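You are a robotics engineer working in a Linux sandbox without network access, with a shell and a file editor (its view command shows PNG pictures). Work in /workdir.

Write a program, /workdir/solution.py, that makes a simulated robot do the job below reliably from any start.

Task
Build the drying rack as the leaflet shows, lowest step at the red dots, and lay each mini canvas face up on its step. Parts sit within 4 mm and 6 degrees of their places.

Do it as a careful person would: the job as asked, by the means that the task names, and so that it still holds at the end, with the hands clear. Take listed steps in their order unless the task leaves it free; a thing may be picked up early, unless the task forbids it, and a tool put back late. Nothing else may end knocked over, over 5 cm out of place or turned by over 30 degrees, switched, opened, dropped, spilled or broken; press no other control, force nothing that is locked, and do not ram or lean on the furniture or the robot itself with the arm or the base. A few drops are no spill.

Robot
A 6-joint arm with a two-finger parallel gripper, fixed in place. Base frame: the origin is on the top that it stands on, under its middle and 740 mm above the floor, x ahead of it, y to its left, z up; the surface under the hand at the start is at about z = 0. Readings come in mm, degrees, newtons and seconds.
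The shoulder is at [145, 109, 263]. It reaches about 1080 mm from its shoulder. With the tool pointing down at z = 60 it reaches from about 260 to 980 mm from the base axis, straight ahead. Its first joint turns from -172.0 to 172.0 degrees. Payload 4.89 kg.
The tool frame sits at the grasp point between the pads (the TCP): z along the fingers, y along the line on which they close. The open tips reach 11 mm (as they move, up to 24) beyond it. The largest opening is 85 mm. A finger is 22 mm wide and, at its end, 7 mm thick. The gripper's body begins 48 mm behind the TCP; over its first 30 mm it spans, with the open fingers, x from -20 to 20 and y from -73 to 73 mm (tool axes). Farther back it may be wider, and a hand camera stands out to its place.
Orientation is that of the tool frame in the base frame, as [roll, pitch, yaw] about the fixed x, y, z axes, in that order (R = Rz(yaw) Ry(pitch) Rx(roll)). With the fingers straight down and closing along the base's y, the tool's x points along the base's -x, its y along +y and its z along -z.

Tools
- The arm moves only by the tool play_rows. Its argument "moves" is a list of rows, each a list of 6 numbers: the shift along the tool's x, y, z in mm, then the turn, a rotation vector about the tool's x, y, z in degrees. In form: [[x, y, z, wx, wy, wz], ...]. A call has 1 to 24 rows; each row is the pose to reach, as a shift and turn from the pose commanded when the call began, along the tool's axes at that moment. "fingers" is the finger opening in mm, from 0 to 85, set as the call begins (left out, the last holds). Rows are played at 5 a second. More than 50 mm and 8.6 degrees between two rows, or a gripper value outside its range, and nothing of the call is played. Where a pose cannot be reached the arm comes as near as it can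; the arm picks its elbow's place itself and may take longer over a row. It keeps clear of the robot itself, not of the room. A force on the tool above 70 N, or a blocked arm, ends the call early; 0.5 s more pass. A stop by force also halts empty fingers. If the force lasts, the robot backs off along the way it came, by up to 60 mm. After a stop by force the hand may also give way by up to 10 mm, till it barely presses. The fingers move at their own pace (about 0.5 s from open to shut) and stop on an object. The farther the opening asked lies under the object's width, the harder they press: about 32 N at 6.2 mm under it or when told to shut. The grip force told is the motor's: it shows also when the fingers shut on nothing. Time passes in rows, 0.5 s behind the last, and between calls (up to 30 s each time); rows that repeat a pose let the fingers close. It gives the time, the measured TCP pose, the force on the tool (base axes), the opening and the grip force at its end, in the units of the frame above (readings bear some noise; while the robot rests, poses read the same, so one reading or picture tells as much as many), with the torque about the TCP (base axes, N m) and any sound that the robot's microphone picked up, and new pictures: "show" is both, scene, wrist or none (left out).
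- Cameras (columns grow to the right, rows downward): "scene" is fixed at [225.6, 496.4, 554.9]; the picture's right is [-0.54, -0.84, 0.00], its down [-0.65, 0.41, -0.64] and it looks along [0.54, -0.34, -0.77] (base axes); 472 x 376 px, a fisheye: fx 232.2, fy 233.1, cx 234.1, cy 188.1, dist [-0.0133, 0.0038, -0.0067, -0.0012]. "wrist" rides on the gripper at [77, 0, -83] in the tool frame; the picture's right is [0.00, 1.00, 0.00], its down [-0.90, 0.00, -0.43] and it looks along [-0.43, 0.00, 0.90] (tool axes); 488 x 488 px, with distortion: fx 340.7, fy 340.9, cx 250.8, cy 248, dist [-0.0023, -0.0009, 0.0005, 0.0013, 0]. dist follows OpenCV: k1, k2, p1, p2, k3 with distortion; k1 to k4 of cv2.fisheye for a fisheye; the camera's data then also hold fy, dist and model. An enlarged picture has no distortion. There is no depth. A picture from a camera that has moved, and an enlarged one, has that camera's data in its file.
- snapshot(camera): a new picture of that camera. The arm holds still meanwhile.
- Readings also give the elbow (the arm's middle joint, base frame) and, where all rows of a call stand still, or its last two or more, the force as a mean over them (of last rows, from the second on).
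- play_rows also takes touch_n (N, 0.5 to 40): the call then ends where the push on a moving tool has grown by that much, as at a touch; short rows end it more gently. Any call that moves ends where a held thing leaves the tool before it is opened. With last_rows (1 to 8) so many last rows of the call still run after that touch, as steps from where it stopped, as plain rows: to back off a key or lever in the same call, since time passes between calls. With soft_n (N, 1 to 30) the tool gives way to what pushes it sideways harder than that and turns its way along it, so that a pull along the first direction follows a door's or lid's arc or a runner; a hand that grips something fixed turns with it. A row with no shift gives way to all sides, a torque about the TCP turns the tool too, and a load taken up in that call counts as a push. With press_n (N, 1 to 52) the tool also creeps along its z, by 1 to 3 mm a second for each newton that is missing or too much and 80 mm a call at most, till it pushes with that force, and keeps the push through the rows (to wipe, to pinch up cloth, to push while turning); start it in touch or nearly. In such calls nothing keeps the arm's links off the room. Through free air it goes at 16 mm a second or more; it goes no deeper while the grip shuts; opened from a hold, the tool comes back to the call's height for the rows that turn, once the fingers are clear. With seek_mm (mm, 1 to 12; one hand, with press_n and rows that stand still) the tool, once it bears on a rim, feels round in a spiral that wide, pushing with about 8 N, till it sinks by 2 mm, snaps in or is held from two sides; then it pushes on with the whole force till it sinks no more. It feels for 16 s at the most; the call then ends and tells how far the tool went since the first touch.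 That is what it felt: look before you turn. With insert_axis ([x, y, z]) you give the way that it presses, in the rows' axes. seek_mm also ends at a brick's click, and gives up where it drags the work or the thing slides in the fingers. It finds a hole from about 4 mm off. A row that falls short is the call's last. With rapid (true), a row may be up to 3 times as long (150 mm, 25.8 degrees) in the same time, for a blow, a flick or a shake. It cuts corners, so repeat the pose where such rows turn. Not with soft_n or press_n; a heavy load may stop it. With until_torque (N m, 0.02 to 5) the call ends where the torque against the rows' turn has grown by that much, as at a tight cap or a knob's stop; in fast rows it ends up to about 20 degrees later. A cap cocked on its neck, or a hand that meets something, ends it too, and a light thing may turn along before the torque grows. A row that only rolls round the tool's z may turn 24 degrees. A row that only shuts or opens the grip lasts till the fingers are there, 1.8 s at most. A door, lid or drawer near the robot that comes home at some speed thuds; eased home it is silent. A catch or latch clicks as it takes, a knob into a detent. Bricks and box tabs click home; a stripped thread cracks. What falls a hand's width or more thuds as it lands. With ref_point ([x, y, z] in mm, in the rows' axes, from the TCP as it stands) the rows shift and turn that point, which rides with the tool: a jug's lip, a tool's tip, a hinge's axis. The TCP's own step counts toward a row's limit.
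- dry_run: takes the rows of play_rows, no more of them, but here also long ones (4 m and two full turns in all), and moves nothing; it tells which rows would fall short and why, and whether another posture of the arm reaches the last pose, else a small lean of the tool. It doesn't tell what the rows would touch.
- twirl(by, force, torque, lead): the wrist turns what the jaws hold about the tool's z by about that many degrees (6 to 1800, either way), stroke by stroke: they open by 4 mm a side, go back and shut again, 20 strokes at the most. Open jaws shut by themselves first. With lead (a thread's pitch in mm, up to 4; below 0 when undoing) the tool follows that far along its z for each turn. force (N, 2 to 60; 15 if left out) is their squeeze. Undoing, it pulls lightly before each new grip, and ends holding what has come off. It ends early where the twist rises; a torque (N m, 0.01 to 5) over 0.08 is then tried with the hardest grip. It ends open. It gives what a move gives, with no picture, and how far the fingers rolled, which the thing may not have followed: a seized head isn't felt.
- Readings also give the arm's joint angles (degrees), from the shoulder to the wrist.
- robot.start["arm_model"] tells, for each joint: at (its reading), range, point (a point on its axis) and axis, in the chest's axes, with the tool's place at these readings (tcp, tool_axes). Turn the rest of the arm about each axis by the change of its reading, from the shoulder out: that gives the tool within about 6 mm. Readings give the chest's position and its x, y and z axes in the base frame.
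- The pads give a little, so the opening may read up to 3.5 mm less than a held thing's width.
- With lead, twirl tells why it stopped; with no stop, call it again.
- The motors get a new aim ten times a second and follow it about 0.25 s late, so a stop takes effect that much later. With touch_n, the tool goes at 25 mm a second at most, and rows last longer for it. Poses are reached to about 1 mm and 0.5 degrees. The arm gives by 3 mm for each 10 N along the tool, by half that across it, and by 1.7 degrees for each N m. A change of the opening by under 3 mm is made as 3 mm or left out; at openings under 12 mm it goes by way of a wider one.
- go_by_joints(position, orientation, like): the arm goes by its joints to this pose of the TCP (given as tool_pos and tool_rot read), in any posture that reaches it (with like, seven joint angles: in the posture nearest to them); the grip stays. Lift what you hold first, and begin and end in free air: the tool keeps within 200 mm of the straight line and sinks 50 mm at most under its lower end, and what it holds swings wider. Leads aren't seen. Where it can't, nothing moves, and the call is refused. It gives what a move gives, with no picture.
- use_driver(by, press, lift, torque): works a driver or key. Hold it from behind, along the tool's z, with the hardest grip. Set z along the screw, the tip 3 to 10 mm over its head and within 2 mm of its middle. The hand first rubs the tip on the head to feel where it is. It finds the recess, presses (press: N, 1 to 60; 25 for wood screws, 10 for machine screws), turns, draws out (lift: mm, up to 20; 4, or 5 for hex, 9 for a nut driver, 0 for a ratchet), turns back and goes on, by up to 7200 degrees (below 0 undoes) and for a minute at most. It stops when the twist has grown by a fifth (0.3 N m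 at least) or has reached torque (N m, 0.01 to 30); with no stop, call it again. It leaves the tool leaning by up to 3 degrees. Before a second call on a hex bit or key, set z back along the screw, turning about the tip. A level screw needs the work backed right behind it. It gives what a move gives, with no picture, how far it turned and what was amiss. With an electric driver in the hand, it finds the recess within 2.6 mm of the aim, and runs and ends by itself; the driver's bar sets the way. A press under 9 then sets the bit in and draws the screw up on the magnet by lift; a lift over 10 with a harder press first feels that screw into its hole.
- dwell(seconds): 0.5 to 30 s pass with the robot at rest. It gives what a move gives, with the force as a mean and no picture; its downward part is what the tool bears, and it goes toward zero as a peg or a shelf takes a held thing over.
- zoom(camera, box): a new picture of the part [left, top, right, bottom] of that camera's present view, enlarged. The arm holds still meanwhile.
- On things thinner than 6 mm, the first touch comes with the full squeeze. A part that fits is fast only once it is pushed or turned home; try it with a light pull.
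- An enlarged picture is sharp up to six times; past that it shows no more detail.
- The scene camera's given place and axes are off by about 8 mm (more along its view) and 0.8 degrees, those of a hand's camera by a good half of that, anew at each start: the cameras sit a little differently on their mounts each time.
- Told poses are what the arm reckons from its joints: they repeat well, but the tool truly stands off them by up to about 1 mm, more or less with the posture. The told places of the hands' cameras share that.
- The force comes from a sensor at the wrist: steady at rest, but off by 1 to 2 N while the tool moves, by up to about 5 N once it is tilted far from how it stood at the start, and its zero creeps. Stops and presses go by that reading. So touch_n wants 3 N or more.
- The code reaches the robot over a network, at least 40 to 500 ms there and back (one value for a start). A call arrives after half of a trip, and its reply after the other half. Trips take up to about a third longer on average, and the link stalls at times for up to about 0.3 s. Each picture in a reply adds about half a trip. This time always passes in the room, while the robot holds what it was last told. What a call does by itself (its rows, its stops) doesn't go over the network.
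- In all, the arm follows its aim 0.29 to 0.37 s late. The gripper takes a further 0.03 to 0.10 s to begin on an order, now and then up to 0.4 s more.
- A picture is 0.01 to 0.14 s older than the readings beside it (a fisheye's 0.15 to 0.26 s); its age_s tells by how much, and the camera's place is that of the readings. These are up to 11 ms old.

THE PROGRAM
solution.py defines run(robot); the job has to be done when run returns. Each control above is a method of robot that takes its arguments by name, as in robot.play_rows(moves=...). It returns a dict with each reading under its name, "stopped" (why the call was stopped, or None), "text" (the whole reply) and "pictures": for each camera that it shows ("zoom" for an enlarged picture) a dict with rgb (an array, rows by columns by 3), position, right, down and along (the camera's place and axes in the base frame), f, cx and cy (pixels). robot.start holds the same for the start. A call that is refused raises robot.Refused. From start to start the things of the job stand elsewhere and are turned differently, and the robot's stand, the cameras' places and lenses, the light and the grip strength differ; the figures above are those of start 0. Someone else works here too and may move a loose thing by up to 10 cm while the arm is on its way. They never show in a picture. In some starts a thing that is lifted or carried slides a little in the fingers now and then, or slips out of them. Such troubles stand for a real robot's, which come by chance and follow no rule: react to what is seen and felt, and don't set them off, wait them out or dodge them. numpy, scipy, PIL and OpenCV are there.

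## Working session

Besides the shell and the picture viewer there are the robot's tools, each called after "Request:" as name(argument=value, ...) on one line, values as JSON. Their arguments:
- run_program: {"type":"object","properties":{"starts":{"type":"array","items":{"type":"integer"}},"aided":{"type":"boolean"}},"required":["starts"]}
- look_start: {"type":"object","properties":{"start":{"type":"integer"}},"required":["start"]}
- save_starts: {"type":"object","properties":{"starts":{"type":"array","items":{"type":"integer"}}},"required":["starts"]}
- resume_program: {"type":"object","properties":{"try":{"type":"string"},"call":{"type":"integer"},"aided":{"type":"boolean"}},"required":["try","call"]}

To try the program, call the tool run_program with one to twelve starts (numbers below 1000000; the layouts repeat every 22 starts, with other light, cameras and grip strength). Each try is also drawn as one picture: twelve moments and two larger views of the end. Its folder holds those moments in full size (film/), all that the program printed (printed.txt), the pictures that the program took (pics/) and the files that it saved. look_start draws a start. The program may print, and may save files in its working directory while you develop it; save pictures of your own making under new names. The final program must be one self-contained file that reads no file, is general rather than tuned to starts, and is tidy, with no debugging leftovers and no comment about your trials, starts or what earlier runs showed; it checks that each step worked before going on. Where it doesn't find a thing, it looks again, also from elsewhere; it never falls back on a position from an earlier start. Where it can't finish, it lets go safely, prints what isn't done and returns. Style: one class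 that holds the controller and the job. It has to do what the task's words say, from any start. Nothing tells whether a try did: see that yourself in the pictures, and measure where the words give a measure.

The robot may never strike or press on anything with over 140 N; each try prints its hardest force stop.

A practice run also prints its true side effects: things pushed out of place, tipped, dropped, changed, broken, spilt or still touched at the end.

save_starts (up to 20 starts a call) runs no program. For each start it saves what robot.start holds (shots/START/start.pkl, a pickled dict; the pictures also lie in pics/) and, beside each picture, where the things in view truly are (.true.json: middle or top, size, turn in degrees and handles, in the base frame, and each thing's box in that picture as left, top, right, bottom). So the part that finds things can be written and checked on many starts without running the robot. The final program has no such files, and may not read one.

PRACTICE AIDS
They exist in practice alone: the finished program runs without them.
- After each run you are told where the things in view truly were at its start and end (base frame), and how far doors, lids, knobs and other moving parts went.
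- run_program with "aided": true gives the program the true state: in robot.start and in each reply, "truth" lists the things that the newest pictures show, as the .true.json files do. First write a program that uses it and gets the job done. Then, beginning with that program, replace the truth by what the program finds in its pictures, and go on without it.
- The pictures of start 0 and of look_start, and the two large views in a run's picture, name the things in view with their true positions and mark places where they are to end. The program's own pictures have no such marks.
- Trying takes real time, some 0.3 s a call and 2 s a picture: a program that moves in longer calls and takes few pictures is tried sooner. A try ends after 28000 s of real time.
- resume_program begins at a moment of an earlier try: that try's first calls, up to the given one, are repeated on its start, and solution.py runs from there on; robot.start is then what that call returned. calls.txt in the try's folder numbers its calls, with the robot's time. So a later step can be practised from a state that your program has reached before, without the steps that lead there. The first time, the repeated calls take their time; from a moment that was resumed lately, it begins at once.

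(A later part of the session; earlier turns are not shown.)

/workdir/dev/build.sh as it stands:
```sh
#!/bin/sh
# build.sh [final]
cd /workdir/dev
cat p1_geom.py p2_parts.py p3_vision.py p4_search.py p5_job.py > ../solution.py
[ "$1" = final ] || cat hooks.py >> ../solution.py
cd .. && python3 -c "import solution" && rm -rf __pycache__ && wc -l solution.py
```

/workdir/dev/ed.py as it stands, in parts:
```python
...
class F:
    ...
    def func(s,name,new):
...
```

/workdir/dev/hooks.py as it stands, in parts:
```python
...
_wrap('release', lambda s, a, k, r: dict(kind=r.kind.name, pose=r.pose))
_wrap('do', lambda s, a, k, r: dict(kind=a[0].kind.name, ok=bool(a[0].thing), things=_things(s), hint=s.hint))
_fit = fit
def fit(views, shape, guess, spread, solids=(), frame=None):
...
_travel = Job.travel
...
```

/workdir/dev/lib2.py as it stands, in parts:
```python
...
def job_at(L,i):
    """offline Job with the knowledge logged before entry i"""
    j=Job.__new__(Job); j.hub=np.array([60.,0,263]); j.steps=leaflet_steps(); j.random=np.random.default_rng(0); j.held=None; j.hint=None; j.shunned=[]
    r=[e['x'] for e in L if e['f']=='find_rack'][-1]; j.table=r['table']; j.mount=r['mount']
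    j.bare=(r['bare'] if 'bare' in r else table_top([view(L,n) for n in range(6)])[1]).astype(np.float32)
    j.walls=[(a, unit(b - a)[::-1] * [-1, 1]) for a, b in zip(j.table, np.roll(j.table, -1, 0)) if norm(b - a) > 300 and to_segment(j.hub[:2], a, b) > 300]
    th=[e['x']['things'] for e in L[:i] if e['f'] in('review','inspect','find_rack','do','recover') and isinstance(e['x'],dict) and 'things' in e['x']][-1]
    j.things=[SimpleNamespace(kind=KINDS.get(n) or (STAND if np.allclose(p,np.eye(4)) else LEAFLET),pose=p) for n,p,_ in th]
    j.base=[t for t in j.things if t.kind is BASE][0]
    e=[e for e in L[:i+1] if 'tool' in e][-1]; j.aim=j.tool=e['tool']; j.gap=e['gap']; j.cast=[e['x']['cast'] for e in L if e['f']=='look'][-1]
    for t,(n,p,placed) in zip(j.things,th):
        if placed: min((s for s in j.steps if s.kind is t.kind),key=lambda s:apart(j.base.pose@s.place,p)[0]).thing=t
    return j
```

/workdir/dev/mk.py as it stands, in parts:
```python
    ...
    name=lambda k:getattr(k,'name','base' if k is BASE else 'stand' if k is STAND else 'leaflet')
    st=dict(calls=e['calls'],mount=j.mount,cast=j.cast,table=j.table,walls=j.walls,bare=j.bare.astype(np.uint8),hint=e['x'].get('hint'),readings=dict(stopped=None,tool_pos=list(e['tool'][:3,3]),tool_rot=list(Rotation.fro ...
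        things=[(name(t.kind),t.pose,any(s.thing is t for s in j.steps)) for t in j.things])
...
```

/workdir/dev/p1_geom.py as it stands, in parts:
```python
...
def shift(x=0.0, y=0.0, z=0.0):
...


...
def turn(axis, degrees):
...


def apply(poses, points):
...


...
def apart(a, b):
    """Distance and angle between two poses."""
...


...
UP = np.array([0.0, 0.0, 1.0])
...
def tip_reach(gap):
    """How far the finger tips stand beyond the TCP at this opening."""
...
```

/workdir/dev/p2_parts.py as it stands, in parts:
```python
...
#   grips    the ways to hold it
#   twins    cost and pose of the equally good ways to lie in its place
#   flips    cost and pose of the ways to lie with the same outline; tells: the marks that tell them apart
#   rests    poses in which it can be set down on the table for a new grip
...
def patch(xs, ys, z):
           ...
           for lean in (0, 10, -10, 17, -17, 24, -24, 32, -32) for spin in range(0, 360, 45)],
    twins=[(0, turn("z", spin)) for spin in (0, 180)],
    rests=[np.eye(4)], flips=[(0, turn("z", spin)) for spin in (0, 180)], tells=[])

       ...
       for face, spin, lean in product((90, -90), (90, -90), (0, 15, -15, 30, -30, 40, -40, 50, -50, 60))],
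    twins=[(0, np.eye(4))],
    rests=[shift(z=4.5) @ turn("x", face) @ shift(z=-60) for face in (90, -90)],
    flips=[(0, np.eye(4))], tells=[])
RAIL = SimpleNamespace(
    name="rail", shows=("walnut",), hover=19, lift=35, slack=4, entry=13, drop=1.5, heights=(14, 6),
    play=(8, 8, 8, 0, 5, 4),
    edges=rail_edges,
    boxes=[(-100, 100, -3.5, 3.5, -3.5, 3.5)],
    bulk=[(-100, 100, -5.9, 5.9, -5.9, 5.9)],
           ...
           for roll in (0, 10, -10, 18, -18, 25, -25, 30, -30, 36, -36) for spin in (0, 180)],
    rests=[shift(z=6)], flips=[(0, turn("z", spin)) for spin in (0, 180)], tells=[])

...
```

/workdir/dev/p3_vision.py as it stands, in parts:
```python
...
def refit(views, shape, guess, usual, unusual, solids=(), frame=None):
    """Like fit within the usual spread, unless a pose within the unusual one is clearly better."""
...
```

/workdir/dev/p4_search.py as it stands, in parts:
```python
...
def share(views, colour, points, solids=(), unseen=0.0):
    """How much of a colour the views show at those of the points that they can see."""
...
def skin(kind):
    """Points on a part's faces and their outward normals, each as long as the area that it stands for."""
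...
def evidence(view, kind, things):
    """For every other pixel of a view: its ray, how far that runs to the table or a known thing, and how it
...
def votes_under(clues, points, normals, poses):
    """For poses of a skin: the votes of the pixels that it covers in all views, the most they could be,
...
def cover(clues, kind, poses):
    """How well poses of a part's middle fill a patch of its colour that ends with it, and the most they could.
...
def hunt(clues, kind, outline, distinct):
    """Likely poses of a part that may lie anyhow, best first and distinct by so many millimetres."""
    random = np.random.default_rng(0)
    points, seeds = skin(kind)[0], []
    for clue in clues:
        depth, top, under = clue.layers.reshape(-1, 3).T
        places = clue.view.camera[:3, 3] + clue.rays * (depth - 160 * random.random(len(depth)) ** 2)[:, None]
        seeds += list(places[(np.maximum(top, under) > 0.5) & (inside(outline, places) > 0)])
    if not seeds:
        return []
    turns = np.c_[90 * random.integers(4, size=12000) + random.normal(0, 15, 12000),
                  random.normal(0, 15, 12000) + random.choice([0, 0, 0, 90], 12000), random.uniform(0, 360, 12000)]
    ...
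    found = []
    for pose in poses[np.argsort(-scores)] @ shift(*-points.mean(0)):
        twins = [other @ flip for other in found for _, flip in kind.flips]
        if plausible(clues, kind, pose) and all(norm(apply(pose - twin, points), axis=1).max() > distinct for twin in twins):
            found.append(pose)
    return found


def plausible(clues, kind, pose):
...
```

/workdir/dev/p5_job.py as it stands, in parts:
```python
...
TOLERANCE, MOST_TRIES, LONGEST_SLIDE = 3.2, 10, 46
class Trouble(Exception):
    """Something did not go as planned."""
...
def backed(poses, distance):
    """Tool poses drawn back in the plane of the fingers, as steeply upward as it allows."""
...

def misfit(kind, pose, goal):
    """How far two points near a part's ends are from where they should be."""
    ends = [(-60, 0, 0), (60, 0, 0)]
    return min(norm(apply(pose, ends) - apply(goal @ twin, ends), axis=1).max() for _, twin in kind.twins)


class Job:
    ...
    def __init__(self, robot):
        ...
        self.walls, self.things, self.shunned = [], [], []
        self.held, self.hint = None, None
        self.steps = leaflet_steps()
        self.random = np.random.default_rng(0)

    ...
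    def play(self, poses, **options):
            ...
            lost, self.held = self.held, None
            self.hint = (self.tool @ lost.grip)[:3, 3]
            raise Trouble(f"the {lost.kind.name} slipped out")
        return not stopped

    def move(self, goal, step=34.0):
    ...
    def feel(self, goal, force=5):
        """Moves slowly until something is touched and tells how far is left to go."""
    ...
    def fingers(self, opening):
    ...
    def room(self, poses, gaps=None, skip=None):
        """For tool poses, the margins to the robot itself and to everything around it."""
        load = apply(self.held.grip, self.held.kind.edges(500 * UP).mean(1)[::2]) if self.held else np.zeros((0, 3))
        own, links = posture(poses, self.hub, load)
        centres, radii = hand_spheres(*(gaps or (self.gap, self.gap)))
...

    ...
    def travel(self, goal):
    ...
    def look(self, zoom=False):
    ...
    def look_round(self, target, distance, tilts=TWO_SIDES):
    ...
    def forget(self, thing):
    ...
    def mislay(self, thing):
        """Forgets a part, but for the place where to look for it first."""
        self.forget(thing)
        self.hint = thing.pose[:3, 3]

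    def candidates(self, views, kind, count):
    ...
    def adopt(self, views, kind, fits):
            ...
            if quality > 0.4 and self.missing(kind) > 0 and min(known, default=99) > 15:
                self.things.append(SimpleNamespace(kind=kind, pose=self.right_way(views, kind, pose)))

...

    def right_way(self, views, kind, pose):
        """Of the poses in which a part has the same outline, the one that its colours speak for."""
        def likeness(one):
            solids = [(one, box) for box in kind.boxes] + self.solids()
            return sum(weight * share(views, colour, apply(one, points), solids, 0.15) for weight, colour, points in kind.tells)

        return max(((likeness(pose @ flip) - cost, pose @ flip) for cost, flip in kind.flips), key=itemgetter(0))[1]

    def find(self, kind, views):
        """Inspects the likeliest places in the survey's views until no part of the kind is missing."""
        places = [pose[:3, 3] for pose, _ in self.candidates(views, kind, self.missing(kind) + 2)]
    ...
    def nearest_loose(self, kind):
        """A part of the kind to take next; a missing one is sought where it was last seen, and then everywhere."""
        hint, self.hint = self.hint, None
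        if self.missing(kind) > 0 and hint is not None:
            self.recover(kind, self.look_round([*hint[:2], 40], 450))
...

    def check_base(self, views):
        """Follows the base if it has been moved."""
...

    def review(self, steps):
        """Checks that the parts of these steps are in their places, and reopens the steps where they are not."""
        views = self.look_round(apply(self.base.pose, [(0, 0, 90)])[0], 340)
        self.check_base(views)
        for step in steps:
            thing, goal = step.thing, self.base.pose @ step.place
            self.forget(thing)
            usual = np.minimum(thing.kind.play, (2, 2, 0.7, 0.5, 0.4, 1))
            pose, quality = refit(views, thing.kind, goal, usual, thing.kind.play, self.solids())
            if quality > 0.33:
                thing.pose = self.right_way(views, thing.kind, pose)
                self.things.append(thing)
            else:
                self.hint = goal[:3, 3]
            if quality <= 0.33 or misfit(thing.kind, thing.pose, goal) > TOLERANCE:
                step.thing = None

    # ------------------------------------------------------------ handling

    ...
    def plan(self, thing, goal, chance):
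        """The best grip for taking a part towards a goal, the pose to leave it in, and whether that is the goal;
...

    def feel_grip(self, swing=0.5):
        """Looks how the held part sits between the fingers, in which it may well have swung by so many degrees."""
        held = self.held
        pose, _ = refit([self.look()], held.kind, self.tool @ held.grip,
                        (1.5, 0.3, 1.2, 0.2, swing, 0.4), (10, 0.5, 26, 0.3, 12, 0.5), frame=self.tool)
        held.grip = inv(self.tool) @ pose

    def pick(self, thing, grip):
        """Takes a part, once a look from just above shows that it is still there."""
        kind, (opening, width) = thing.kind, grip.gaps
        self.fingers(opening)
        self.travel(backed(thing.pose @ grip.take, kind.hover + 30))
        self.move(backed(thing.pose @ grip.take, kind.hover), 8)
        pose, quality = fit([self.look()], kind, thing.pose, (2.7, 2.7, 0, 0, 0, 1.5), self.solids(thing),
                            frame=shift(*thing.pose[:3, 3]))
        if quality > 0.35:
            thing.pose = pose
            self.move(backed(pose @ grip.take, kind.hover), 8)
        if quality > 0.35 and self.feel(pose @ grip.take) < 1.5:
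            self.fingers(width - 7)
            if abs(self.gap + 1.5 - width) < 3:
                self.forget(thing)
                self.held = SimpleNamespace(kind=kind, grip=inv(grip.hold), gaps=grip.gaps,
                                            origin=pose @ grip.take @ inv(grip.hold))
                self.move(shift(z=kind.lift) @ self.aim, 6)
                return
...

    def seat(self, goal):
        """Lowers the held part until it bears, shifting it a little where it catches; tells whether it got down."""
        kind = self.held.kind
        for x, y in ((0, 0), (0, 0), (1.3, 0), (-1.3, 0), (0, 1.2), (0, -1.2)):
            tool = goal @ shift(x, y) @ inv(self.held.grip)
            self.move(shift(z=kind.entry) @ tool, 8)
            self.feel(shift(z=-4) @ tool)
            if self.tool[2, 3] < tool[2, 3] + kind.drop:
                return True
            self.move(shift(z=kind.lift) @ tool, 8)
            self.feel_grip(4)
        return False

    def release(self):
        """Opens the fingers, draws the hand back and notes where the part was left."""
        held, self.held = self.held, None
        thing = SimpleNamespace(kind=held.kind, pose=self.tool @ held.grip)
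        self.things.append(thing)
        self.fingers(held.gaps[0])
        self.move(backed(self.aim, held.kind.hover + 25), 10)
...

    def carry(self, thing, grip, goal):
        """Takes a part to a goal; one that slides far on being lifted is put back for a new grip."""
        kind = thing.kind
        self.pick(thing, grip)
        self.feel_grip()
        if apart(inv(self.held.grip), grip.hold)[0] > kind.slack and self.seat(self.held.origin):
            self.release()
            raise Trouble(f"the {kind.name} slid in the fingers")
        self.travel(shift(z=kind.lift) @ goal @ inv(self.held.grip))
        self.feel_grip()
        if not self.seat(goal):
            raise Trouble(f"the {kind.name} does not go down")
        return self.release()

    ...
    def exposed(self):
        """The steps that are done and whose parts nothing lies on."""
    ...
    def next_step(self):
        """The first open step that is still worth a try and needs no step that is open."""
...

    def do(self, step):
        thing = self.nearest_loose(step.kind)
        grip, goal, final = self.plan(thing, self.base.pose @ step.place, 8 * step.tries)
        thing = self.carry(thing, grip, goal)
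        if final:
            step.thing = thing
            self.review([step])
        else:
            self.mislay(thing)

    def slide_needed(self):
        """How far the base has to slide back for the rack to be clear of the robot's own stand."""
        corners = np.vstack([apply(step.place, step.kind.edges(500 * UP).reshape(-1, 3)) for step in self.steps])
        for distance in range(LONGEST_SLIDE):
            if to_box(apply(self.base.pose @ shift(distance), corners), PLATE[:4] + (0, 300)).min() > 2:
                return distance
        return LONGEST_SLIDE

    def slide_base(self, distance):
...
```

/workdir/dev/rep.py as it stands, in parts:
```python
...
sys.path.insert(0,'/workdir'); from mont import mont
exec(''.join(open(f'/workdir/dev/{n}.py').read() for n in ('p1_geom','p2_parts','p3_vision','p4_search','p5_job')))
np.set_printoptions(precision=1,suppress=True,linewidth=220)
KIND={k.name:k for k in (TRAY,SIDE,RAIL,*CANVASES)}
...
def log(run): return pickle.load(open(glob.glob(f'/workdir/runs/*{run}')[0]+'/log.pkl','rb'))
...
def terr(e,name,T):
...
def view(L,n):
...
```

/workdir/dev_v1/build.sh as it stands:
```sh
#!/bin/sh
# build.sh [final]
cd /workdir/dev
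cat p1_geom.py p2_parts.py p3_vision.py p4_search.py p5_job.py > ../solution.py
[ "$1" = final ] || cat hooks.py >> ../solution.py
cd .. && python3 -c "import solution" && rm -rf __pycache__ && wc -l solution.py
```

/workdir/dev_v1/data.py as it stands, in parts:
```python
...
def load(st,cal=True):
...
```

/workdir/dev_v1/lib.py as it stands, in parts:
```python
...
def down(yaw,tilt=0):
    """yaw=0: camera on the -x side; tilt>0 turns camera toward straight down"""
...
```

View /tmp/b.png

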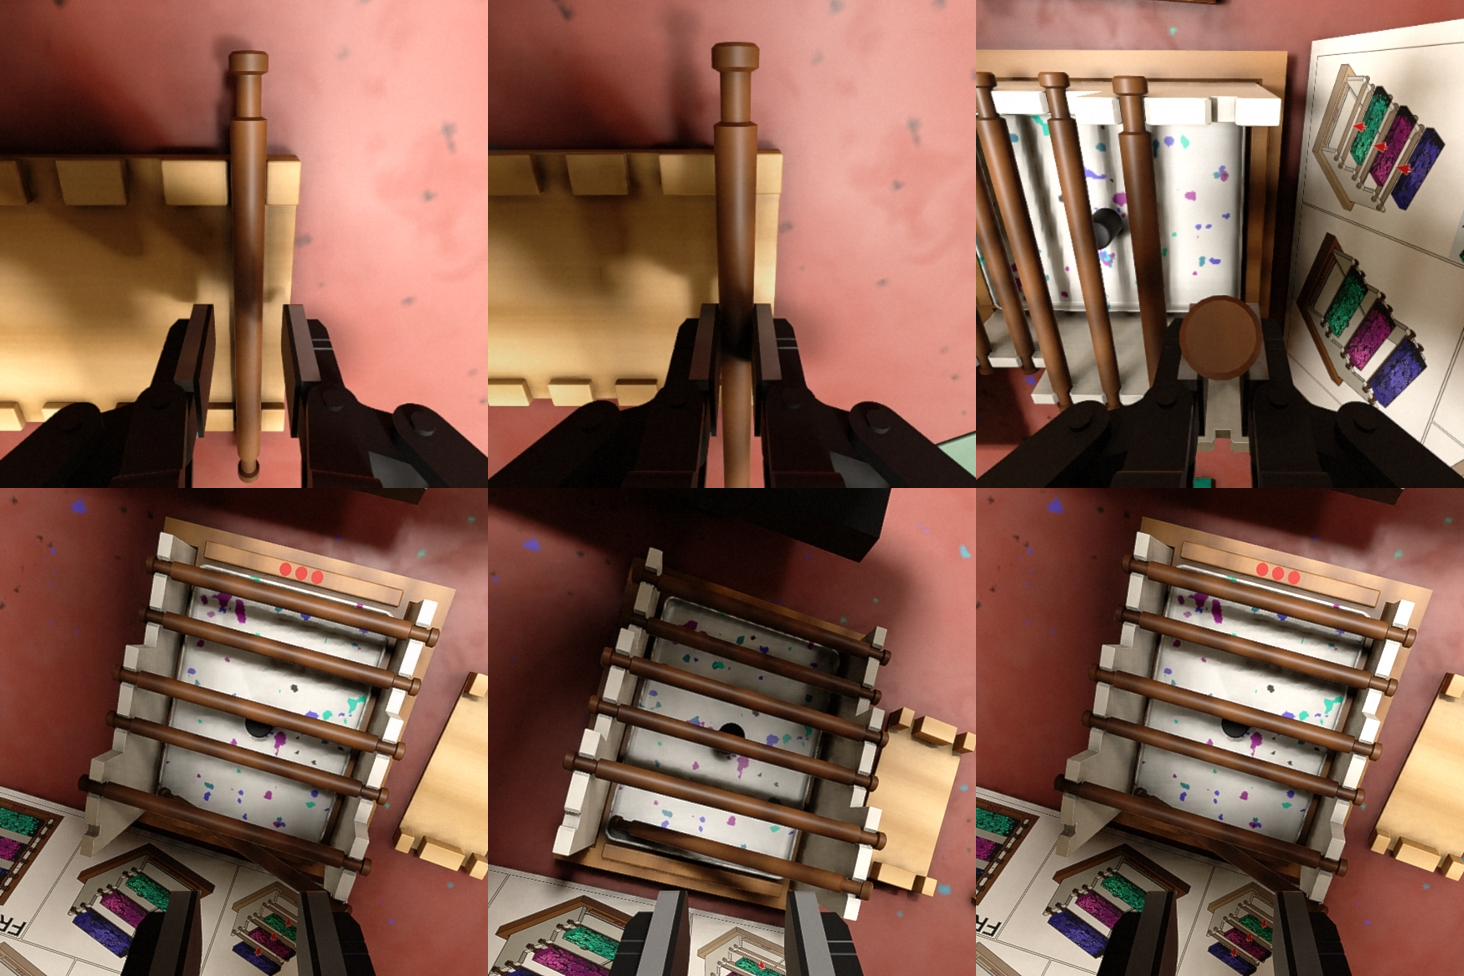

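```bash
cd /workdir && cat > /tmp/c.py <<'E'
exec(open('/workdir/dev/lib2.py').read())
from collections import defaultdict
H=defaultdict(list); S=defaultdict(list)
for d in sorted(glob.glob('/workdir/runs/018*')+glob.glob('/workdir/runs/026*')+glob.glob('/workdir/runs/016*')):
    r=d.split('/')[-1]; L=log(r)
    for i,e in enumerate(L):
        if e['f']=='feel_grip' and isinstance(e['x'],dict):
            H[e['x']['kind'][-4:]].append((round(max(L[i-1]['q'],L[i-2]['q']),2),r,L[i-1]['views'][0]))
        if e['f']=='seat' and isinstance(e['x'],dict):
            S[e['x']['kind'][-4:]].append((round(e['x']['left'][2],1),bool(e['stopped']),r))
for k,v in H.items(): v.sort(); print(k,len(v),v[:7],np.median([a[0] for a in v]))
for k,v in S.items(): v.sort(); print(k,len(v),'untouched',[a for a in v if not a[1]][:8],'lowest touched',[a[0] for a in v if a[1]][:4])
E
python3 /tmp/c.py
cat > /tmp/d.py <<'E'
exec(open('/workdir/dev/lib2.py').read())
from multiprocessing import Pool
def one(r):
    L=log(r); out=[]
    for i,e in enumerate(L):
        if e['f']!='review' or not isinstance(e['x'],dict): continue
        try: j=job_at(L,i+1)
        except Exception: continue
        ns=[x['x']['n'] for x in L[:i] if x['f']=='look'][-2:]; vs=[view(L,n) for n in ns]
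        done=[k for k,s in enumerate(j.steps) if s.thing]
        if not done or r=='026_start12' and done[-1]>=8 and len(done)>9: continue
        for k in (done[-1],done[-1]+1):
            if k>11: continue
            s=j.steps[k]; things=[t for t in j.things if t is not s.thing]; so=[(t.pose,b) for t in things for b in t.kind.boxes]
            p,q=refit(vs,s.kind,j.base.pose@s.place,np.minimum(s.kind.play,(2,2,.7,.5,.4,1)),s.kind.play,so)
            cl=[evidence(v,s.kind,things) for v in vs]; pts,nr=skin(s.kind)
            t,m,_=votes_under(cl,pts,nr,p[None]); c=cover(cl,s.kind,p[None]@shift(*pts.mean(0)))
            w,col,mk=s.kind.marks[0]
            sh=share(vs,col,apply(p,mk)+[0,0,1 if s.kind is not RAIL else 0],so)
            out.append((s.kind.name[-4:],k==done[-1],round(q,2),round(float(t[0]/m[0]),2),round(float(sh),2),r,k))
    return out
runs=[d.split('/')[-1] for d in sorted(glob.glob('/workdir/runs/018*')+glob.glob('/workdir/runs/026*'))]
R=sum(Pool(2).map(one,runs),[]); pickle.dump(R,open('/tmp/R.pkl','wb'))
for k in('tray','side','rail','nvas'):
    for pres in(True,False):
        v=[x for x in R if x[0]==k and x[1]==pres]
        if v: print(k,pres,len(v),*[(n,[float(a) for a in sorted([x[c] for x in v],reverse=not pres)[:6]]) for n,c in(('q',2),('votes',3),('share',4))])
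E
time python3 /tmp/d.py
```

```text
tray 51 [(np.float64(0.41), '016_start17', 32), (np.float64(0.42), '016_start17', 29), (np.float64(0.44), '016_start17', 25), (np.float64(0.44), '016_start17', 30), (np.float64(0.44), '016_start17', 31), (np.float64(0.45), '016_start17', 28), (np.float64(0.46), '016_start17', 27)] 0.62
side 99 [(np.float64(0.19), '016_start17', 67), (np.float64(0.19), '016_start17', 89), (np.float64(0.21), '016_start17', 88), (np.float64(0.21), '016_start17', 91), (np.float64(0.22), '016_start17', 72), (np.float64(0.23), '016_start17', 86), (np.float64(0.24), '016_start17', 66)] 0.52
rail 230 [(np.float64(0.25), '026_start12', 66), (np.float64(0.46), '016_start9', 55), (np.float64(0.47), '026_start17', 43), (np.float64(0.48), '016_start9', 65), (np.float64(0.49), '016_start9', 50), (np.float64(0.49), '016_start9', 60), (np.float64(0.49), '018_start1', 60)] 0.63
nvas 119 [(np.float64(0.5), '018_start5', 72), (np.float64(0.59), '018_start5', 73), (np.float64(0.6), '018_start2', 72), (np.float64(0.6), '018_start8', 72), (np.float64(0.61), '018_start16', 77), (np.float64(0.61), '018_start16', 82), (np.float64(0.62), '016_start9', 72)] 0.71
tray 21 untouched [(np.float64(43.3), False, '016_start17')] lowest touched [np.float64(-2.0), np.float64(-2.0), np.float64(-1.9), np.float64(-1.6)]
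side 42 untouched [(np.float64(48.1), False, '016_start17'), (np.float64(48.9), False, '016_start17')] lowest touched [np.float64(-1.6), np.float64(-1.2), np.float64(-1.2), np.float64(-1.1)]
rail 114 untouched [(np.float64(-3.8), False, '026_start12'), (np.float64(-0.8), False, '016_start18')] lowest touched [np.float64(-1.8), np.float64(-1.8), np.float64(-1.5), np.float64(-1.5)]
nvas 56 untouched [] lowest touched [np.float64(-1.8), np.float64(-1.7), np.float64(-1.4), np.float64(-1.3)]
tray True 15 ('q', [0.58, 0.61, 0.63, 0.63, 0.64, 0.64]) ('votes', [0.73, 0.82, 0.83, 0.84, 0.84, 0.84]) ('share', [0.68, 0.69, 0.7, 0.7, 0.7, 0.75])
side True 29 ('q', [0.53, 0.55, 0.58, 0.58, 0.58, 0.58]) ('votes', [-0.11, -0.1, 0.28, 0.29, 0.29, 0.38]) ('share', [0.68, 0.76, 0.8, 0.8, 0.84, 0.86])
side False 30 ('q', [0.29, 0.25, 0.24, 0.24, 0.24, 0.23]) ('votes', [-0.62, -0.65, -0.66, -0.67, -0.71, -0.72]) ('share', [0.0, 0.0, 0.0, 0.0, 0.0, 0.0])
rail True 98 ('q', [0.34, 0.36, 0.5, 0.51, 0.53, 0.54]) ('votes', [-0.05, -0.04, -0.04, -0.02, -0.01, 0.01]) ('share', [0.36, 0.41, 0.41, 0.41, 0.43, 0.43])
rail False 84 ('q', [0.45, 0.38, 0.38, 0.38, 0.35, 0.33]) ('votes', [-0.38, -0.4, -0.41, -0.42, -0.43, -0.44]) ('share', [0.36, 0.33, 0.32, 0.29, 0.29, 0.28])
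nvas True 51 ('q', [0.51, 0.53, 0.53, 0.56, 0.57, 0.58]) ('votes', [-0.03, 0.09, 0.13, 0.21, 0.23, 0.24]) ('share', [0.58, 0.62, 0.64, 0.65, 0.66, 0.66])
nvas False 53 ('q', [0.5, 0.49, 0.46, 0.46, 0.45, 0.44]) ('votes', [-0.95, -0.96, -0.97, -0.97, -0.97, -0.98]) ('share', [0.03, 0.02, 0.02, 0.02, 0.02, 0.02])
real	5m23.376s
user	10m38.067s
sys	0m3.821s
```

```bash
cd /workdir && python3 - <<'E'
import pickle
R=pickle.load(open('/tmp/R.pkl','rb'))
print([tuple(map(float,x[2:5])) for x in R if x[5]=='026_start12' and x[0]=='rail' and x[6]==8])
for f,n in ((lambda x:x[2]+.5*x[4],'q+.5share'),(lambda x:x[2]+.3*x[3],'q+.3votes')):
  for k in('tray','side','rail','nvas'):
    for pres in(True,False):
        v=[x for x in R if x[0]==k and x[1]==pres]
        if v: print(n,k,pres,[round(float(a),2) for a in sorted(map(f,v),reverse=not pres)[:7]])
E
```

```text
[(0.29, -0.62, 0.17), (0.34, 0.07, 0.46), (0.36, 0.07, 0.45)]
q+.5share tray True [0.97, 0.98, 1.0, 1.02, 1.02, 1.02, 1.06]
q+.5share side True [0.87, 0.96, 1.0, 1.0, 1.01, 1.02, 1.02]
q+.5share side False [0.29, 0.25, 0.24, 0.24, 0.24, 0.23, 0.23]
q+.5share rail True [0.57, 0.58, 0.71, 0.72, 0.75, 0.77, 0.77]
q+.5share rail False [0.57, 0.53, 0.53, 0.51, 0.46, 0.46, 0.43]
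q+.5share nvas True [0.8, 0.85, 0.88, 0.94, 0.94, 0.95, 0.96]
q+.5share nvas False [0.51, 0.5, 0.47, 0.47, 0.45, 0.44, 0.44]
q+.3votes tray True [0.83, 0.85, 0.86, 0.89, 0.9, 0.9, 0.93]
q+.3votes side True [0.58, 0.6, 0.67, 0.68, 0.71, 0.71, 0.73]
q+.3votes side False [0.03, 0.03, 0.02, 0.02, 0.02, 0.01, -0.02]
q+.3votes rail True [0.36, 0.38, 0.51, 0.52, 0.52, 0.55, 0.56]
q+.3votes rail False [0.31, 0.25, 0.23, 0.23, 0.19, 0.18, 0.17]
q+.3votes nvas True [0.5, 0.57, 0.6, 0.68, 0.69, 0.71, 0.71]
q+.3votes nvas False [0.21, 0.2, 0.17, 0.16, 0.15, 0.15, 0.14]
```

```bash
cd /workdir && cat > /tmp/d.py <<'E'
exec(open('/workdir/dev/lib2.py').read())
from collections import defaultdict
H=defaultdict(list)
for d in sorted(glob.glob('/workdir/runs/018*')+glob.glob('/workdir/runs/02[56]*')):
    r=d.split('/')[-1]; L=log(r)
    for i,e in enumerate(L):
        if e['f']=='fit' and tuple(e['spread'])==(2.7,2.7,0,0,0,1.5):
            K=KIND[e['kind']]; v=view(L,e['views'][0]); w,col,mk=K.marks[0]
            sh=share([v],col,apply(e['pose'],mk),e['solids'])
            t=terr(v.e,e['kind'],e['pose']); ok=t!='-' and norm([float(x) for x in t[1:].split()[:2]])<5
            H[e['kind'][-4:],ok].append((round(float(e['q']+.5*sh),2),round(float(e['q']),2),r[4:]))
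for k,v in sorted(H.items()): v.sort(reverse=not k[1]); print(k,len(v),v[:6])
E
python3 /tmp/d.py; sed -n 1,30p dev/slips.py; python3 dev/slips.py 2>&1 | tail -20 | cut -c1-200
```

```text
('nvas', np.False_) 1 [(0.45, 0.45, 'start12')]
('nvas', np.True_) 15 [(0.65, 0.65, 'start17'), (0.82, 0.49, 'start17'), (0.99, 0.55, 'start17'), (0.99, 0.55, 'start17'), (1.03, 0.57, 'start17'), (1.05, 0.58, 'start17')]
('rail', np.True_) 18 [(0.63, 0.49, 'start10'), (0.66, 0.45, 'start17'), (0.66, 0.47, 'start17'), (0.66, 0.48, 'start17'), (0.67, 0.49, 'start10'), (0.67, 0.5, 'start10')]
('side', np.True_) 6 [(0.66, 0.53, 'start17'), (0.7, 0.57, 'start12'), (0.7, 0.6, 'start10'), (0.72, 0.55, 'start17'), (0.76, 0.6, 'start12'), (0.77, 0.65, 'start10')]
('tray', np.False_) 1 [(0.12, 0.12, 'start10')]
('tray', np.True_) 3 [(0.56, 0.55, 'start12'), (0.57, 0.49, 'start17'), (0.64, 0.61, 'start10')]
exec(open('/workdir/dev/lib2.py').read())
for d in sorted(glob.glob(f'/workdir/runs/{sys.argv[1]}*')):
    L=log(d.split('/')[-1])
    for i,e in enumerate(L):
        if e['f']=='plan' and e['x']['r']: P=e
        if e['f']=='play' and e['err'] and 'slipped' in e['err']:
            k=P['x']['kind']; n=next((x for x in L[i:] if x['f']=='inspect'),None)
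            print(d[-11:],i,k,'from',P['x']['pose'][:3,3],'grip',(P['x']['r'][0][:3,3]),'lean %.0f'%np.degrees(np.arccos(-P['x']['r'][0][2,2])),'at',e['tool'][:3,3],'to',e['x']['goal'][:3,3],[t[1:4] for t in (n or e)['truth'] if t[0]==KEY[k]][:2])
Traceback (most recent call last):
  File "/workdir/dev/slips.py", line 2, in <module>
    for d in sorted(glob.glob(f'/workdir/runs/{sys.argv[1]}*')):
                                               ~~~~~~~~^^^
IndexError: list index out of range
```

```bash
cd /workdir && python3 dev/slips.py 018 2>&1 | cut -c1-220; python3 dev/slips.py 026 | cut -c1-220; cat > /tmp/e.py <<'E'
import sys; sys.path.insert(0,'/workdir/dev'); from ed import F
with F('p2_parts') as f:
    f.rep('''#   twins    cost and pose of the equally good ways to lie in its place
''','''#   twins    cost and pose of the equally good ways to lie in its place; gauge: the points by which that is judged
''')
    f.rep('''    twins=[(0, turn("z", spin)) for spin in (0, 180)],
    rests=[np.eye(4)],''','''    twins=[(0, turn("z", spin)) for spin in (0, 180)], gauge=patch((-60, 60), [0], 0),
    rests=[np.eye(4)],''')
    f.rep('''    twins=[(0, np.eye(4))],
    rests=[shift(z=4.5)''','''    twins=[(0, np.eye(4))], gauge=patch((-60, 60), [0], 0),
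    rests=[shift(z=4.5)''')
    f.rep('''    rests=[shift(z=6)], flips=[(0, turn("z", spin)) for spin in (0, 180)], tells=[])''',
'''    gauge=patch((-60, 60), [0], 0), rests=[shift(z=6)], tells=[],
    flips=[(0, turn("z", spin) @ turn("x", roll)) for spin in (0, 180) for roll in range(0, 360, 4)])''')
    f.rep('''        twins=[(0, np.eye(4))],
''','''        twins=[(0, np.eye(4))], gauge=patch((-60, 60), [0], 8),
''')
with F('p4_search') as f:
    f.rep('''        twins = [other @ flip for other in found for _, flip in kind.flips]
        if plausible(clues, kind, pose) and all(norm(apply(pose - twin, points), axis=1).max() > distinct for twin in twins):
''','''        twins = np.reshape([other @ flip for other in found for _, flip in kind.flips], (-1, 4, 4))
        if plausible(clues, kind, pose) and (norm(apply(pose - twins, points), axis=-1).max(-1) > distinct).all():
''')
with F('p5_job') as f:
    f.top('misfit','''
def misfit(kind, pose, goal):
    """How far a part's gauge points are from where they should be."""
    return min(norm(apply(pose - goal @ twin, kind.gauge), axis=1).max() for _, twin in kind.twins)
''')
    f.rep("        self.held, self.hint = None, None\n","        self.held, self.hints, self.shaken = None, {}, False\n")
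    f.rep("            self.hint = (self.tool @ lost.grip)[:3, 3]\n","            self.hints[lost.kind.name], self.shaken = (self.tool @ lost.grip)[:3, 3], True\n")
    f.rep("        self.hint = thing.pose[:3, 3]\n","        self.hints[thing.kind.name] = thing.pose[:3, 3]\n")
    f.rep("        hint, self.hint = self.hint, None\n","        hint = self.hints.pop(kind.name, None)\n")
    f.rep('''        """For tool poses, the margins to the robot itself and to everything around it."""
        load = apply(self.held.grip, self.held.kind.edges(500 * UP).mean(1)[::2]) if self.held else np.zeros((0, 3))
''','''        """For tool poses, the margins to the robot itself and to everything around it: those of the hand
        as it is, with its load, or else those of the bare hand as it shuts from one gap to another."""
        load = np.zeros((0, 3))
        if self.held and not gaps:
            load = apply(self.held.grip, self.held.kind.edges(500 * UP).mean(1)[::2])
''')
    f.func('right_way','''
    def right_way(self, views, kind, pose):
        """Of the poses in which a part has the same outline, the one that its colours speak for, or the most upright."""
        def likeness(cost, one):
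            solids = [(one, box) for box in kind.boxes] + self.solids()
            return 0.01 * one[2, 2] - cost + sum(weight * share(views, colour, apply(one, points), solids, 0.15)
                                                 for weight, colour, points in kind.tells)

        return max(((cost, pose @ flip) for cost, flip in kind.flips), key=lambda way: likeness(*way))[1]
''')
    f.func('review','''
    def review(self, steps):
        """Checks that the parts of these steps are in their places, and reopens the steps where they are not."""
        views = self.look_round(apply(self.base.pose, [(0, 0, 90)])[0], 340)
        self.check_base(views)
        for step in steps:
            thing, kind, goal = step.thing, step.kind, self.base.pose @ step.place
            self.forget(thing)
            usual = np.minimum(kind.play, (2, 2, 0.7, 0.5, 0.4, 1))
            pose, quality = refit(views, kind, goal, usual, kind.play, self.solids())
            _, colour, points = kind.marks[0]
            if quality + 0.5 * share(views, colour, apply(pose, points), self.solids()) > 0.64:
                thing.pose = self.right_way(views, kind, pose)
                self.things.append(thing)
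                step.thing = thing if misfit(kind, thing.pose, goal) < TOLERANCE else None
            else:
                step.thing, self.hints[kind.name] = None, goal[:3, 3]
''')
    f.func('feel_grip','''
    def feel_grip(self, swing=0.5):
        """Looks how the held part sits between the fingers, in which it may well have swung by so many
        degrees, and tells whether that could be made out."""
        held, views = self.held, [self.look()]
        pads = self.tool @ shift(z=tip_reach(self.gap) - 6)
        guess, slid = self.tool @ held.grip, (10, 0.5, 26, 0.3, 12, 0.5)
        pose, quality = refit(views, held.kind, guess, (1.5, 0.3, 1.2, 0.2, swing, 0.4), slid, frame=self.tool)
        if quality < 0.42:
            swung = max((fit(views, held.kind, pads @ turn("y", angle) @ inv(pads) @ guess, slid, frame=pads)
                         for angle in (-80, -60, -40, -20, 20, 40, 60, 80)), key=itemgetter(1))
            pose, quality = swung if swung[1] > max(quality + 0.1, 0.45) else (pose, quality)
        if quality > 0.3:
            held.grip = inv(self.tool) @ pose
        return quality > 0.3

    def hand_fits(self, goal):
        """Whether there is room for the hand when the part, as it sits in the fingers now, is at a goal."""
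        tool = goal @ inv(self.held.grip)
        return tool[2, 2] < -0.3 and (self.room(np.array([tool, backed(tool, 40)]), self.held.gaps) > -2).all()
''')
    f.rep('''                self.held = SimpleNamespace(kind=kind, grip=inv(grip.hold), gaps=grip.gaps,
                                            origin=pose @ grip.take @ inv(grip.hold))
''','''                self.held = SimpleNamespace(kind=kind, grip=inv(grip.hold), gaps=grip.gaps, taken=pose @ grip.take,
                                            origin=pose @ grip.take @ inv(grip.hold))
''')
    f.func('seat','''
    def seat(self, goal):
        """Lowers the held part until it bears, shifting it a little where it catches; tells whether it got down."""
        kind = self.held.kind
        for x, y in ((0, 0), (0, 0), (1.3, 0), (-1.3, 0), (0, 1.2), (0, -1.2)):
            if not self.hand_fits(goal):
                break
            tool = goal @ shift(x, y) @ inv(self.held.grip)
            if apart(self.aim, tool)[1] > 8:
                self.move(shift(z=kind.lift) @ tool, 8)
            self.move(shift(z=kind.entry) @ tool, 8)
            self.feel(shift(z=-5) @ tool)
            if -3.4 < self.tool[2, 3] - tool[2, 3] < kind.drop:
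                return True
            self.move(shift(z=kind.lift) @ tool, 8)
            if not self.feel_grip(4):
                break
        return False
''')
    f.func('carry','''
    def carry(self, thing, grip, goal):
        """Takes a part to a goal, watching how it sits in the fingers."""
        kind = thing.kind
        self.pick(thing, grip)
        if not self.feel_grip() or apart(inv(self.held.grip), grip.hold)[0] > kind.slack:
            raise Trouble(f"the {kind.name} slid in the fingers")
        self.travel(shift(z=kind.lift) @ goal @ inv(self.held.grip))
        if not self.feel_grip() or not self.seat(goal):
            self.shaken = True
            raise Trouble(f"the {kind.name} does not go down in its place")
        return self.release()
''')
    f.func('let_go','''
    def put_back(self):
        """Returns the held part to where it came from."""
        held = self.held
        above = shift(z=held.kind.lift) @ held.taken
        if apart(self.aim, above)[0] > 10:
            self.travel(shift(z=70) @ above)
            if self.feel_grip() and apart(inv(held.grip), inv(held.origin) @ held.taken)[1] < 12:
                self.move(above, 8)
        if self.feel_grip() and self.seat(held.origin):
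            self.release()
        else:
            self.feel(shift(z=-3) @ held.taken)
            self.mislay(self.release())

    def let_go(self):
        """Puts a held part back or, failing that, down on what is under it."""
        with suppress(Trouble):
            if self.held:
                self.put_back()
        with suppress(Trouble):
            if self.held:
                self.feel(shift(z=-self.aim[2, 3]) @ self.aim)
                self.mislay(self.release())
''')
    f.func('do','''
    def do(self, step):
        """Brings a part to the step's place, or nearer to it; after a mishap the rack is looked over first."""
        thing, goal = self.nearest_loose(step.kind), self.base.pose @ step.place
        if self.shaken:
            self.review(self.exposed())
            self.shaken = False
            if self.next_step() is not step:
                return
        if misfit(step.kind, thing.pose, goal) > TOLERANCE:
            grip, goal, final = self.plan(thing, goal, 8 * step.tries)
            thing = self.carry(thing, grip, goal)
            if not final:
                self.mislay(thing)
                return
        step.thing = thing
        self.review([step])
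''')
E
python3 /tmp/e.py; sed -i 's/hint=s.hint)/hints=dict(s.hints))/; s/for k in (.mount., .cast., .table., .walls., .hint.)/j.shaken = False\n    for k in ("mount", "cast", "table", "walls", "hints")/' dev/hooks.py; sed -i "s/hint=e\['x'\].get('hint')/hints=e['x'].get('hints',{})/" dev/mk.py; sed -i 's/j.hint=None/j.hints={}; j.shaken=False/' dev/lib2.py; grep -n "hint" dev/hooks.py dev/mk.py dev/p5_job.py | cut -c1-170
```

```text
018_start12 250 side from [315.7 272.1   8. ] grip [10.  0. 82.] lean 0 at [321.8 157.3 145.1] to [320.6 154.8 145.3] [([323.0, 162.0, 38.0], -90.0, 74), ([310.0, -21.0, 77.0], -90.0, 0)]
/018_start6 675 violet canvas from [ 205.2 -592.4    8.5] grip [ 0.   0.  13.9] lean 0 at [ 206.  -592.8   56. ] to [ 205.5 -593.1   57.4] [([207.0, -591.0, 9.0], 83.0, 0)]
/018_start8 660 violet canvas from [ 529.2 -318.8    8.5] grip [ 0.   0.  13.9] lean 0 at [508.7   7.3 230.7] to [365.2 174.3 201.7] [([522.0, -28.0, 9.0], -104.0, 0)]
026_start10 620 green canvas from [ 644.6 -168.9    8.5] grip [-4.8  0.  16.4] lean 20 at [515.9   7.5 231.2] to [265.8  70.7 142.7] [([520.0, -4.0, 9.0], -33.0, 0)]
dev/hooks.py:40:_wrap('do', lambda s, a, k, r: dict(kind=a[0].kind.name, ok=bool(a[0].thing), things=_things(s), hints=dict(s.hints)))
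dev/hooks.py:73:    for k in ("mount", "cast", "table", "walls", "hints"): setattr(j, k, st[k])
dev/mk.py:8:    st=dict(calls=e['calls'],mount=j.mount,cast=j.cast,table=j.table,walls=j.walls,bare=j.bare.astype(np.uint8),hints=e['x'].get('hints',{}),readings=dict(sto
dev/p5_job.py:47:        self.held, self.hints, self.shaken = None, {}, False
dev/p5_job.py:74:            self.hints[lost.kind.name], self.shaken = (self.tool @ lost.grip)[:3, 3], True
dev/p5_job.py:259:        self.hints[thing.kind.name] = thing.pose[:3, 3]
dev/p5_job.py:318:        hint = self.hints.pop(kind.name, None)
dev/p5_job.py:319:        if self.missing(kind) > 0 and hint is not None:
dev/p5_job.py:320:            self.recover(kind, self.look_round([*hint[:2], 40], 450))
dev/p5_job.py:354:                step.thing, self.hints[kind.name] = None, goal[:3, 3]
```

```bash
cd /workdir && cat > /tmp/e.py <<'E'
import sys; sys.path.insert(0,'/workdir/dev'); from ed import F
with F('p5_job') as f:
    f.rep("        self.held, self.hints, self.shaken = None, {}, False\n","        self.held, self.hints, self.shaken, self.doubts = None, {}, False, 0\n")
    f.rep('''        degrees, and tells whether that could be made out."""''','''        degrees, and tells whether that is known; where the light is poor time and again, the last hold is trusted."""''')
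    f.rep('''        return quality > 0.3

''','''            return True
        self.doubts += 1
        return self.doubts > 4

''')
    f.func('put_back','''
    def put_back(self):
        """Returns the held part to where it came from."""
        held = self.held
        if apart(self.aim, shift(z=held.kind.lift) @ held.taken)[0] > 10:
            with suppress(NoWay):
                self.travel(shift(z=80) @ self.aim)
            self.travel(shift(z=held.kind.lift + 70) @ held.taken)
        if self.feel_grip() and self.seat(held.origin):
            self.release()
        else:
            self.feel(shift(z=-3) @ held.taken)
            self.mislay(self.release())
''')
    f.rep('''        if misfit(step.kind, thing.pose, goal) > TOLERANCE:
            grip, goal, final = self.plan(thing, goal, 8 * step.tries)
            thing = self.carry(thing, grip, goal)
            if not final:
                self.mislay(thing)
                return
        step.thing = thing
        self.review([step])
''','''        if misfit(step.kind, thing.pose, goal) < TOLERANCE:
            step.thing = thing
            return
        grip, goal, final = self.plan(thing, goal, 8 * step.tries)
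        thing = self.carry(thing, grip, goal)
        if final:
            step.thing = thing
            self.review([step])
        else:
            self.mislay(thing)
''')
E
python3 /tmp/e.py; sed -i 's/j.shaken = False/j.shaken, j.doubts = False, 0/' dev/hooks.py; sed -i 's/j.shaken=False/j.shaken=False; j.doubts=0/' dev/lib2.py
python3 - <<'E'
exec(open('/workdir/dev/lib2.py').read())
L=log('026_start12'); print([(i,e['calls']) for i,e in enumerate(L) if e['f']=='do'][6:10])
E
python3 dev/mk.py 026_start12 489
```

```text
[(446, 259), (489, 286), (532, 312), (597, 344)]
1551 solution.py
resume at call 286 do rail
```

Request:
resume_program(try="026_start12", call=286, aided=true)

```text
start 12: the program ran to its end; ended at 707 s after 119 calls; force stops 0; side effects: none; picture: runs/027_start12/film.png
truly, at the start (base frame, mm): drip tray middle [314.0, -171.0, 15.0], turned -88.0 degrees; stepped side middle [316.0, 272.0, 72.0], turned -93.0 degrees; stepped side middle [313.0, 227.0, 72.0], turned -93.0 degrees; wooden rail middle [248.0, 499.0, 14.0], turned -120.0 degrees; wooden rail middle [279.0, 481.0, 14.0], turned -120.0 degrees; wooden rail middle [310.0, 463.0, 14.0], turned -120.0 degrees; wooden rail middle [342.0, 446.0, 14.0], turned -120.0 degrees; wooden rail middle [373.0, 428.0, 14.0], turned -120.0 degrees; wooden rail middle [404.0, 410.0, 14.0], turned -120.0 degrees; green mini canvas middle [353.0, -368.0, 9.0], turned -93.0 degrees; magenta mini canvas middle [530.0, -374.0, 9.0], turned 42.0 degrees; leaflet middle [551.0, -25.0, 133.0], turned -90.0 degrees; oak base middle [310.0, 67.0, 18.0], turned -90.0 degrees
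truly, at the end (base frame, mm): drip tray middle [310.0, 66.0, 44.0], turned -90.0 degrees; stepped side middle [310.0, 155.0, 77.0], turned -90.0 degrees; stepped side middle [309.0, -21.0, 77.0], turned -90.0 degrees; wooden rail middle [398.0, 67.0, 137.0], turned 90.0 degrees; wooden rail middle [365.0, 67.0, 137.0], turned 90.0 degrees; wooden rail middle [325.0, 68.0, 107.0], turned 90.0 degrees; wooden rail middle [293.0, 68.0, 107.0], turned 90.0 degrees; wooden rail middle [254.0, 67.0, 77.0], turned 90.0 degrees; wooden rail middle [222.0, 68.0, 77.0], turned 90.0 degrees; green mini canvas middle [238.0, 67.0, 91.0], turned -90.0 degrees; magenta mini canvas middle [311.0, 67.0, 121.0], turned -90.0 degrees; violet mini canvas middle [382.0, 66.0, 151.0], turned -90.0 degrees; leaflet middle [551.0, -25.0, 133.0], turned -90.0 degrees; oak base middle [310.0, 67.0, 18.0], turned -90.0 degrees; side stand middle [315.0, 250.0, 13.0], turned -93.0 degrees
The rack is built and the canvases lie on it.
```

```bash
cd /workdir && python3 dev/rep.py b 027;  python3 dev/rep.py 027_start12 0 30 | cut -c1-200
```

```text
027_start12 t707 rack(310, 67, 0) [ 0.1 -0.2 -0.1 -0.2] | rail. (hand q0.19/0.22 [4.4 0.0 1.9 p-19.6 y-0.2]). (hand q0.49/0.56 [0.5 -0.6 -1.3 p-1.1 y-0.3]). z-1.7 | gree.. z-0.2 | mage. (hand q0.37/0.77 [-0.3 0.2 -0.4 p0.4 y-0.6]). z0.1 | viol.. z-0.5
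0 FIND_RACK t0 call 0 cpu0 
1 PLAN rail True grip [ -12.    -0.   -19.5   -0.    -0.  -180. ] to [398.   66.6 137.   -0.1  -0.   89.8] cpu1
2  play {'fingers': 25} left [0. 0. 0.] gap 24.3 [-0.8, 0.7, -0.9]  
8  fit rail [0] q0.53 moved [ 0.1 -0.2  0.   0.   0.  -0.3] [0.0 -0.1 -0.0 p0.0 y0.0]
10  play {'touch_n': 5} left [1.  0.2 0.1] gap 24.3 [-0.6, 0.5, 0.6]  
11  play {'fingers': 4.699999999999999} left [1.  0.1 0.1] gap 11.5 [-0.4, -0.1, 0.8]  
15  fit rail [1] q0.70 moved [ 0.8 -0.3 -0.1 -0.1 -0.  -0.2] [0.2 -0.8 -0.1 p0.2 y-0.4]
16  fit rail [1] q0.72 moved [ 0.9 -0.4 -0.4 -0.  -0.1 -0.1] [0.2 -0.8 -0.4 p0.1 y-0.3]
22  fit rail [2] q0.20 moved [-0.4 -0.  -0.1  0.   0.   0.1] [9.3 -0.0 4.0 p0.4 y-0.2]
23  fit rail [2] q0.31 moved [-2.8  0.  19.8 -0.   2.2 -0.2] [7.0 0.1 23.9 p2.5 y-0.4]
24  fit rail [2] q0.20 moved [-15.3   0.1   6.1  -0.   12.4   0. ] [-20.8 -0.3 32.4 p87.2 y9.1]
25  fit rail [2] q0.22 moved [ 8.6  0.1 -2.7  0.  -7.5  0. ] [15.8 0.0 5.7 p52.8 y-0.7]
26  fit rail [2] q0.36 moved [ -3.1   0.   18.1   0.  -10.7   0. ] [20.7 0.2 27.4 p29.7 y-0.4]
27  fit rail [2] q0.30 moved [ 1.7  0.  14.6 -0.   2.1  0. ] [16.5 0.1 21.1 p22.5 y-0.4]
28  fit rail [2] q0.46 moved [-5.6  0.   3.7 -0.   0.  -0.1] [4.4 0.0 1.9 p-19.6 y-0.2]
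29  fit rail [2] q0.27 moved [-4.7  0.  -4.  -0.   4.7  0. ] [12.3 -0.0 -8.9 p-34.9 y-0.1]
```

```bash
cd /workdir && cat > /tmp/e.py <<'E'
import sys; sys.path.insert(0,'/workdir/dev'); from ed import F
with F('p5_job') as f:
    f.rep("max(quality + 0.1, 0.45) else","max(quality + 0.1, 0.42) else")
    f.rep('''        if quality > 0.3:
            held.grip''','''        if quality > 0.35:
            held.grip''')
with F('hooks') as f:
    f.rep('''def run(robot):
    try:
''','''RANDOM = None
def run(robot):
    if RANDOM: DROPS[:] = RANDOM(np.random.default_rng(int(abs(sum(robot.start['pictures']['scene']['position'])) * 1000)))
    if DROPS: print('drops', [(d[0], d[1] and round(d[1], 2)) for d in DROPS if d[1]])
    try:
''')
    f.rep("    DROPS.remove(d)\n","    if apart(self.aim, goal)[0] < 110: return _travel(self, goal)\n    DROPS.remove(d)\n")
E
python3 /tmp/e.py; python3 dev/mk.py - 0 'RANDOM = lambda r: [[c, r.uniform(.62, .95)] for c in ("green", "magenta", "violet")]'
```

```text
1555 solution.py
```

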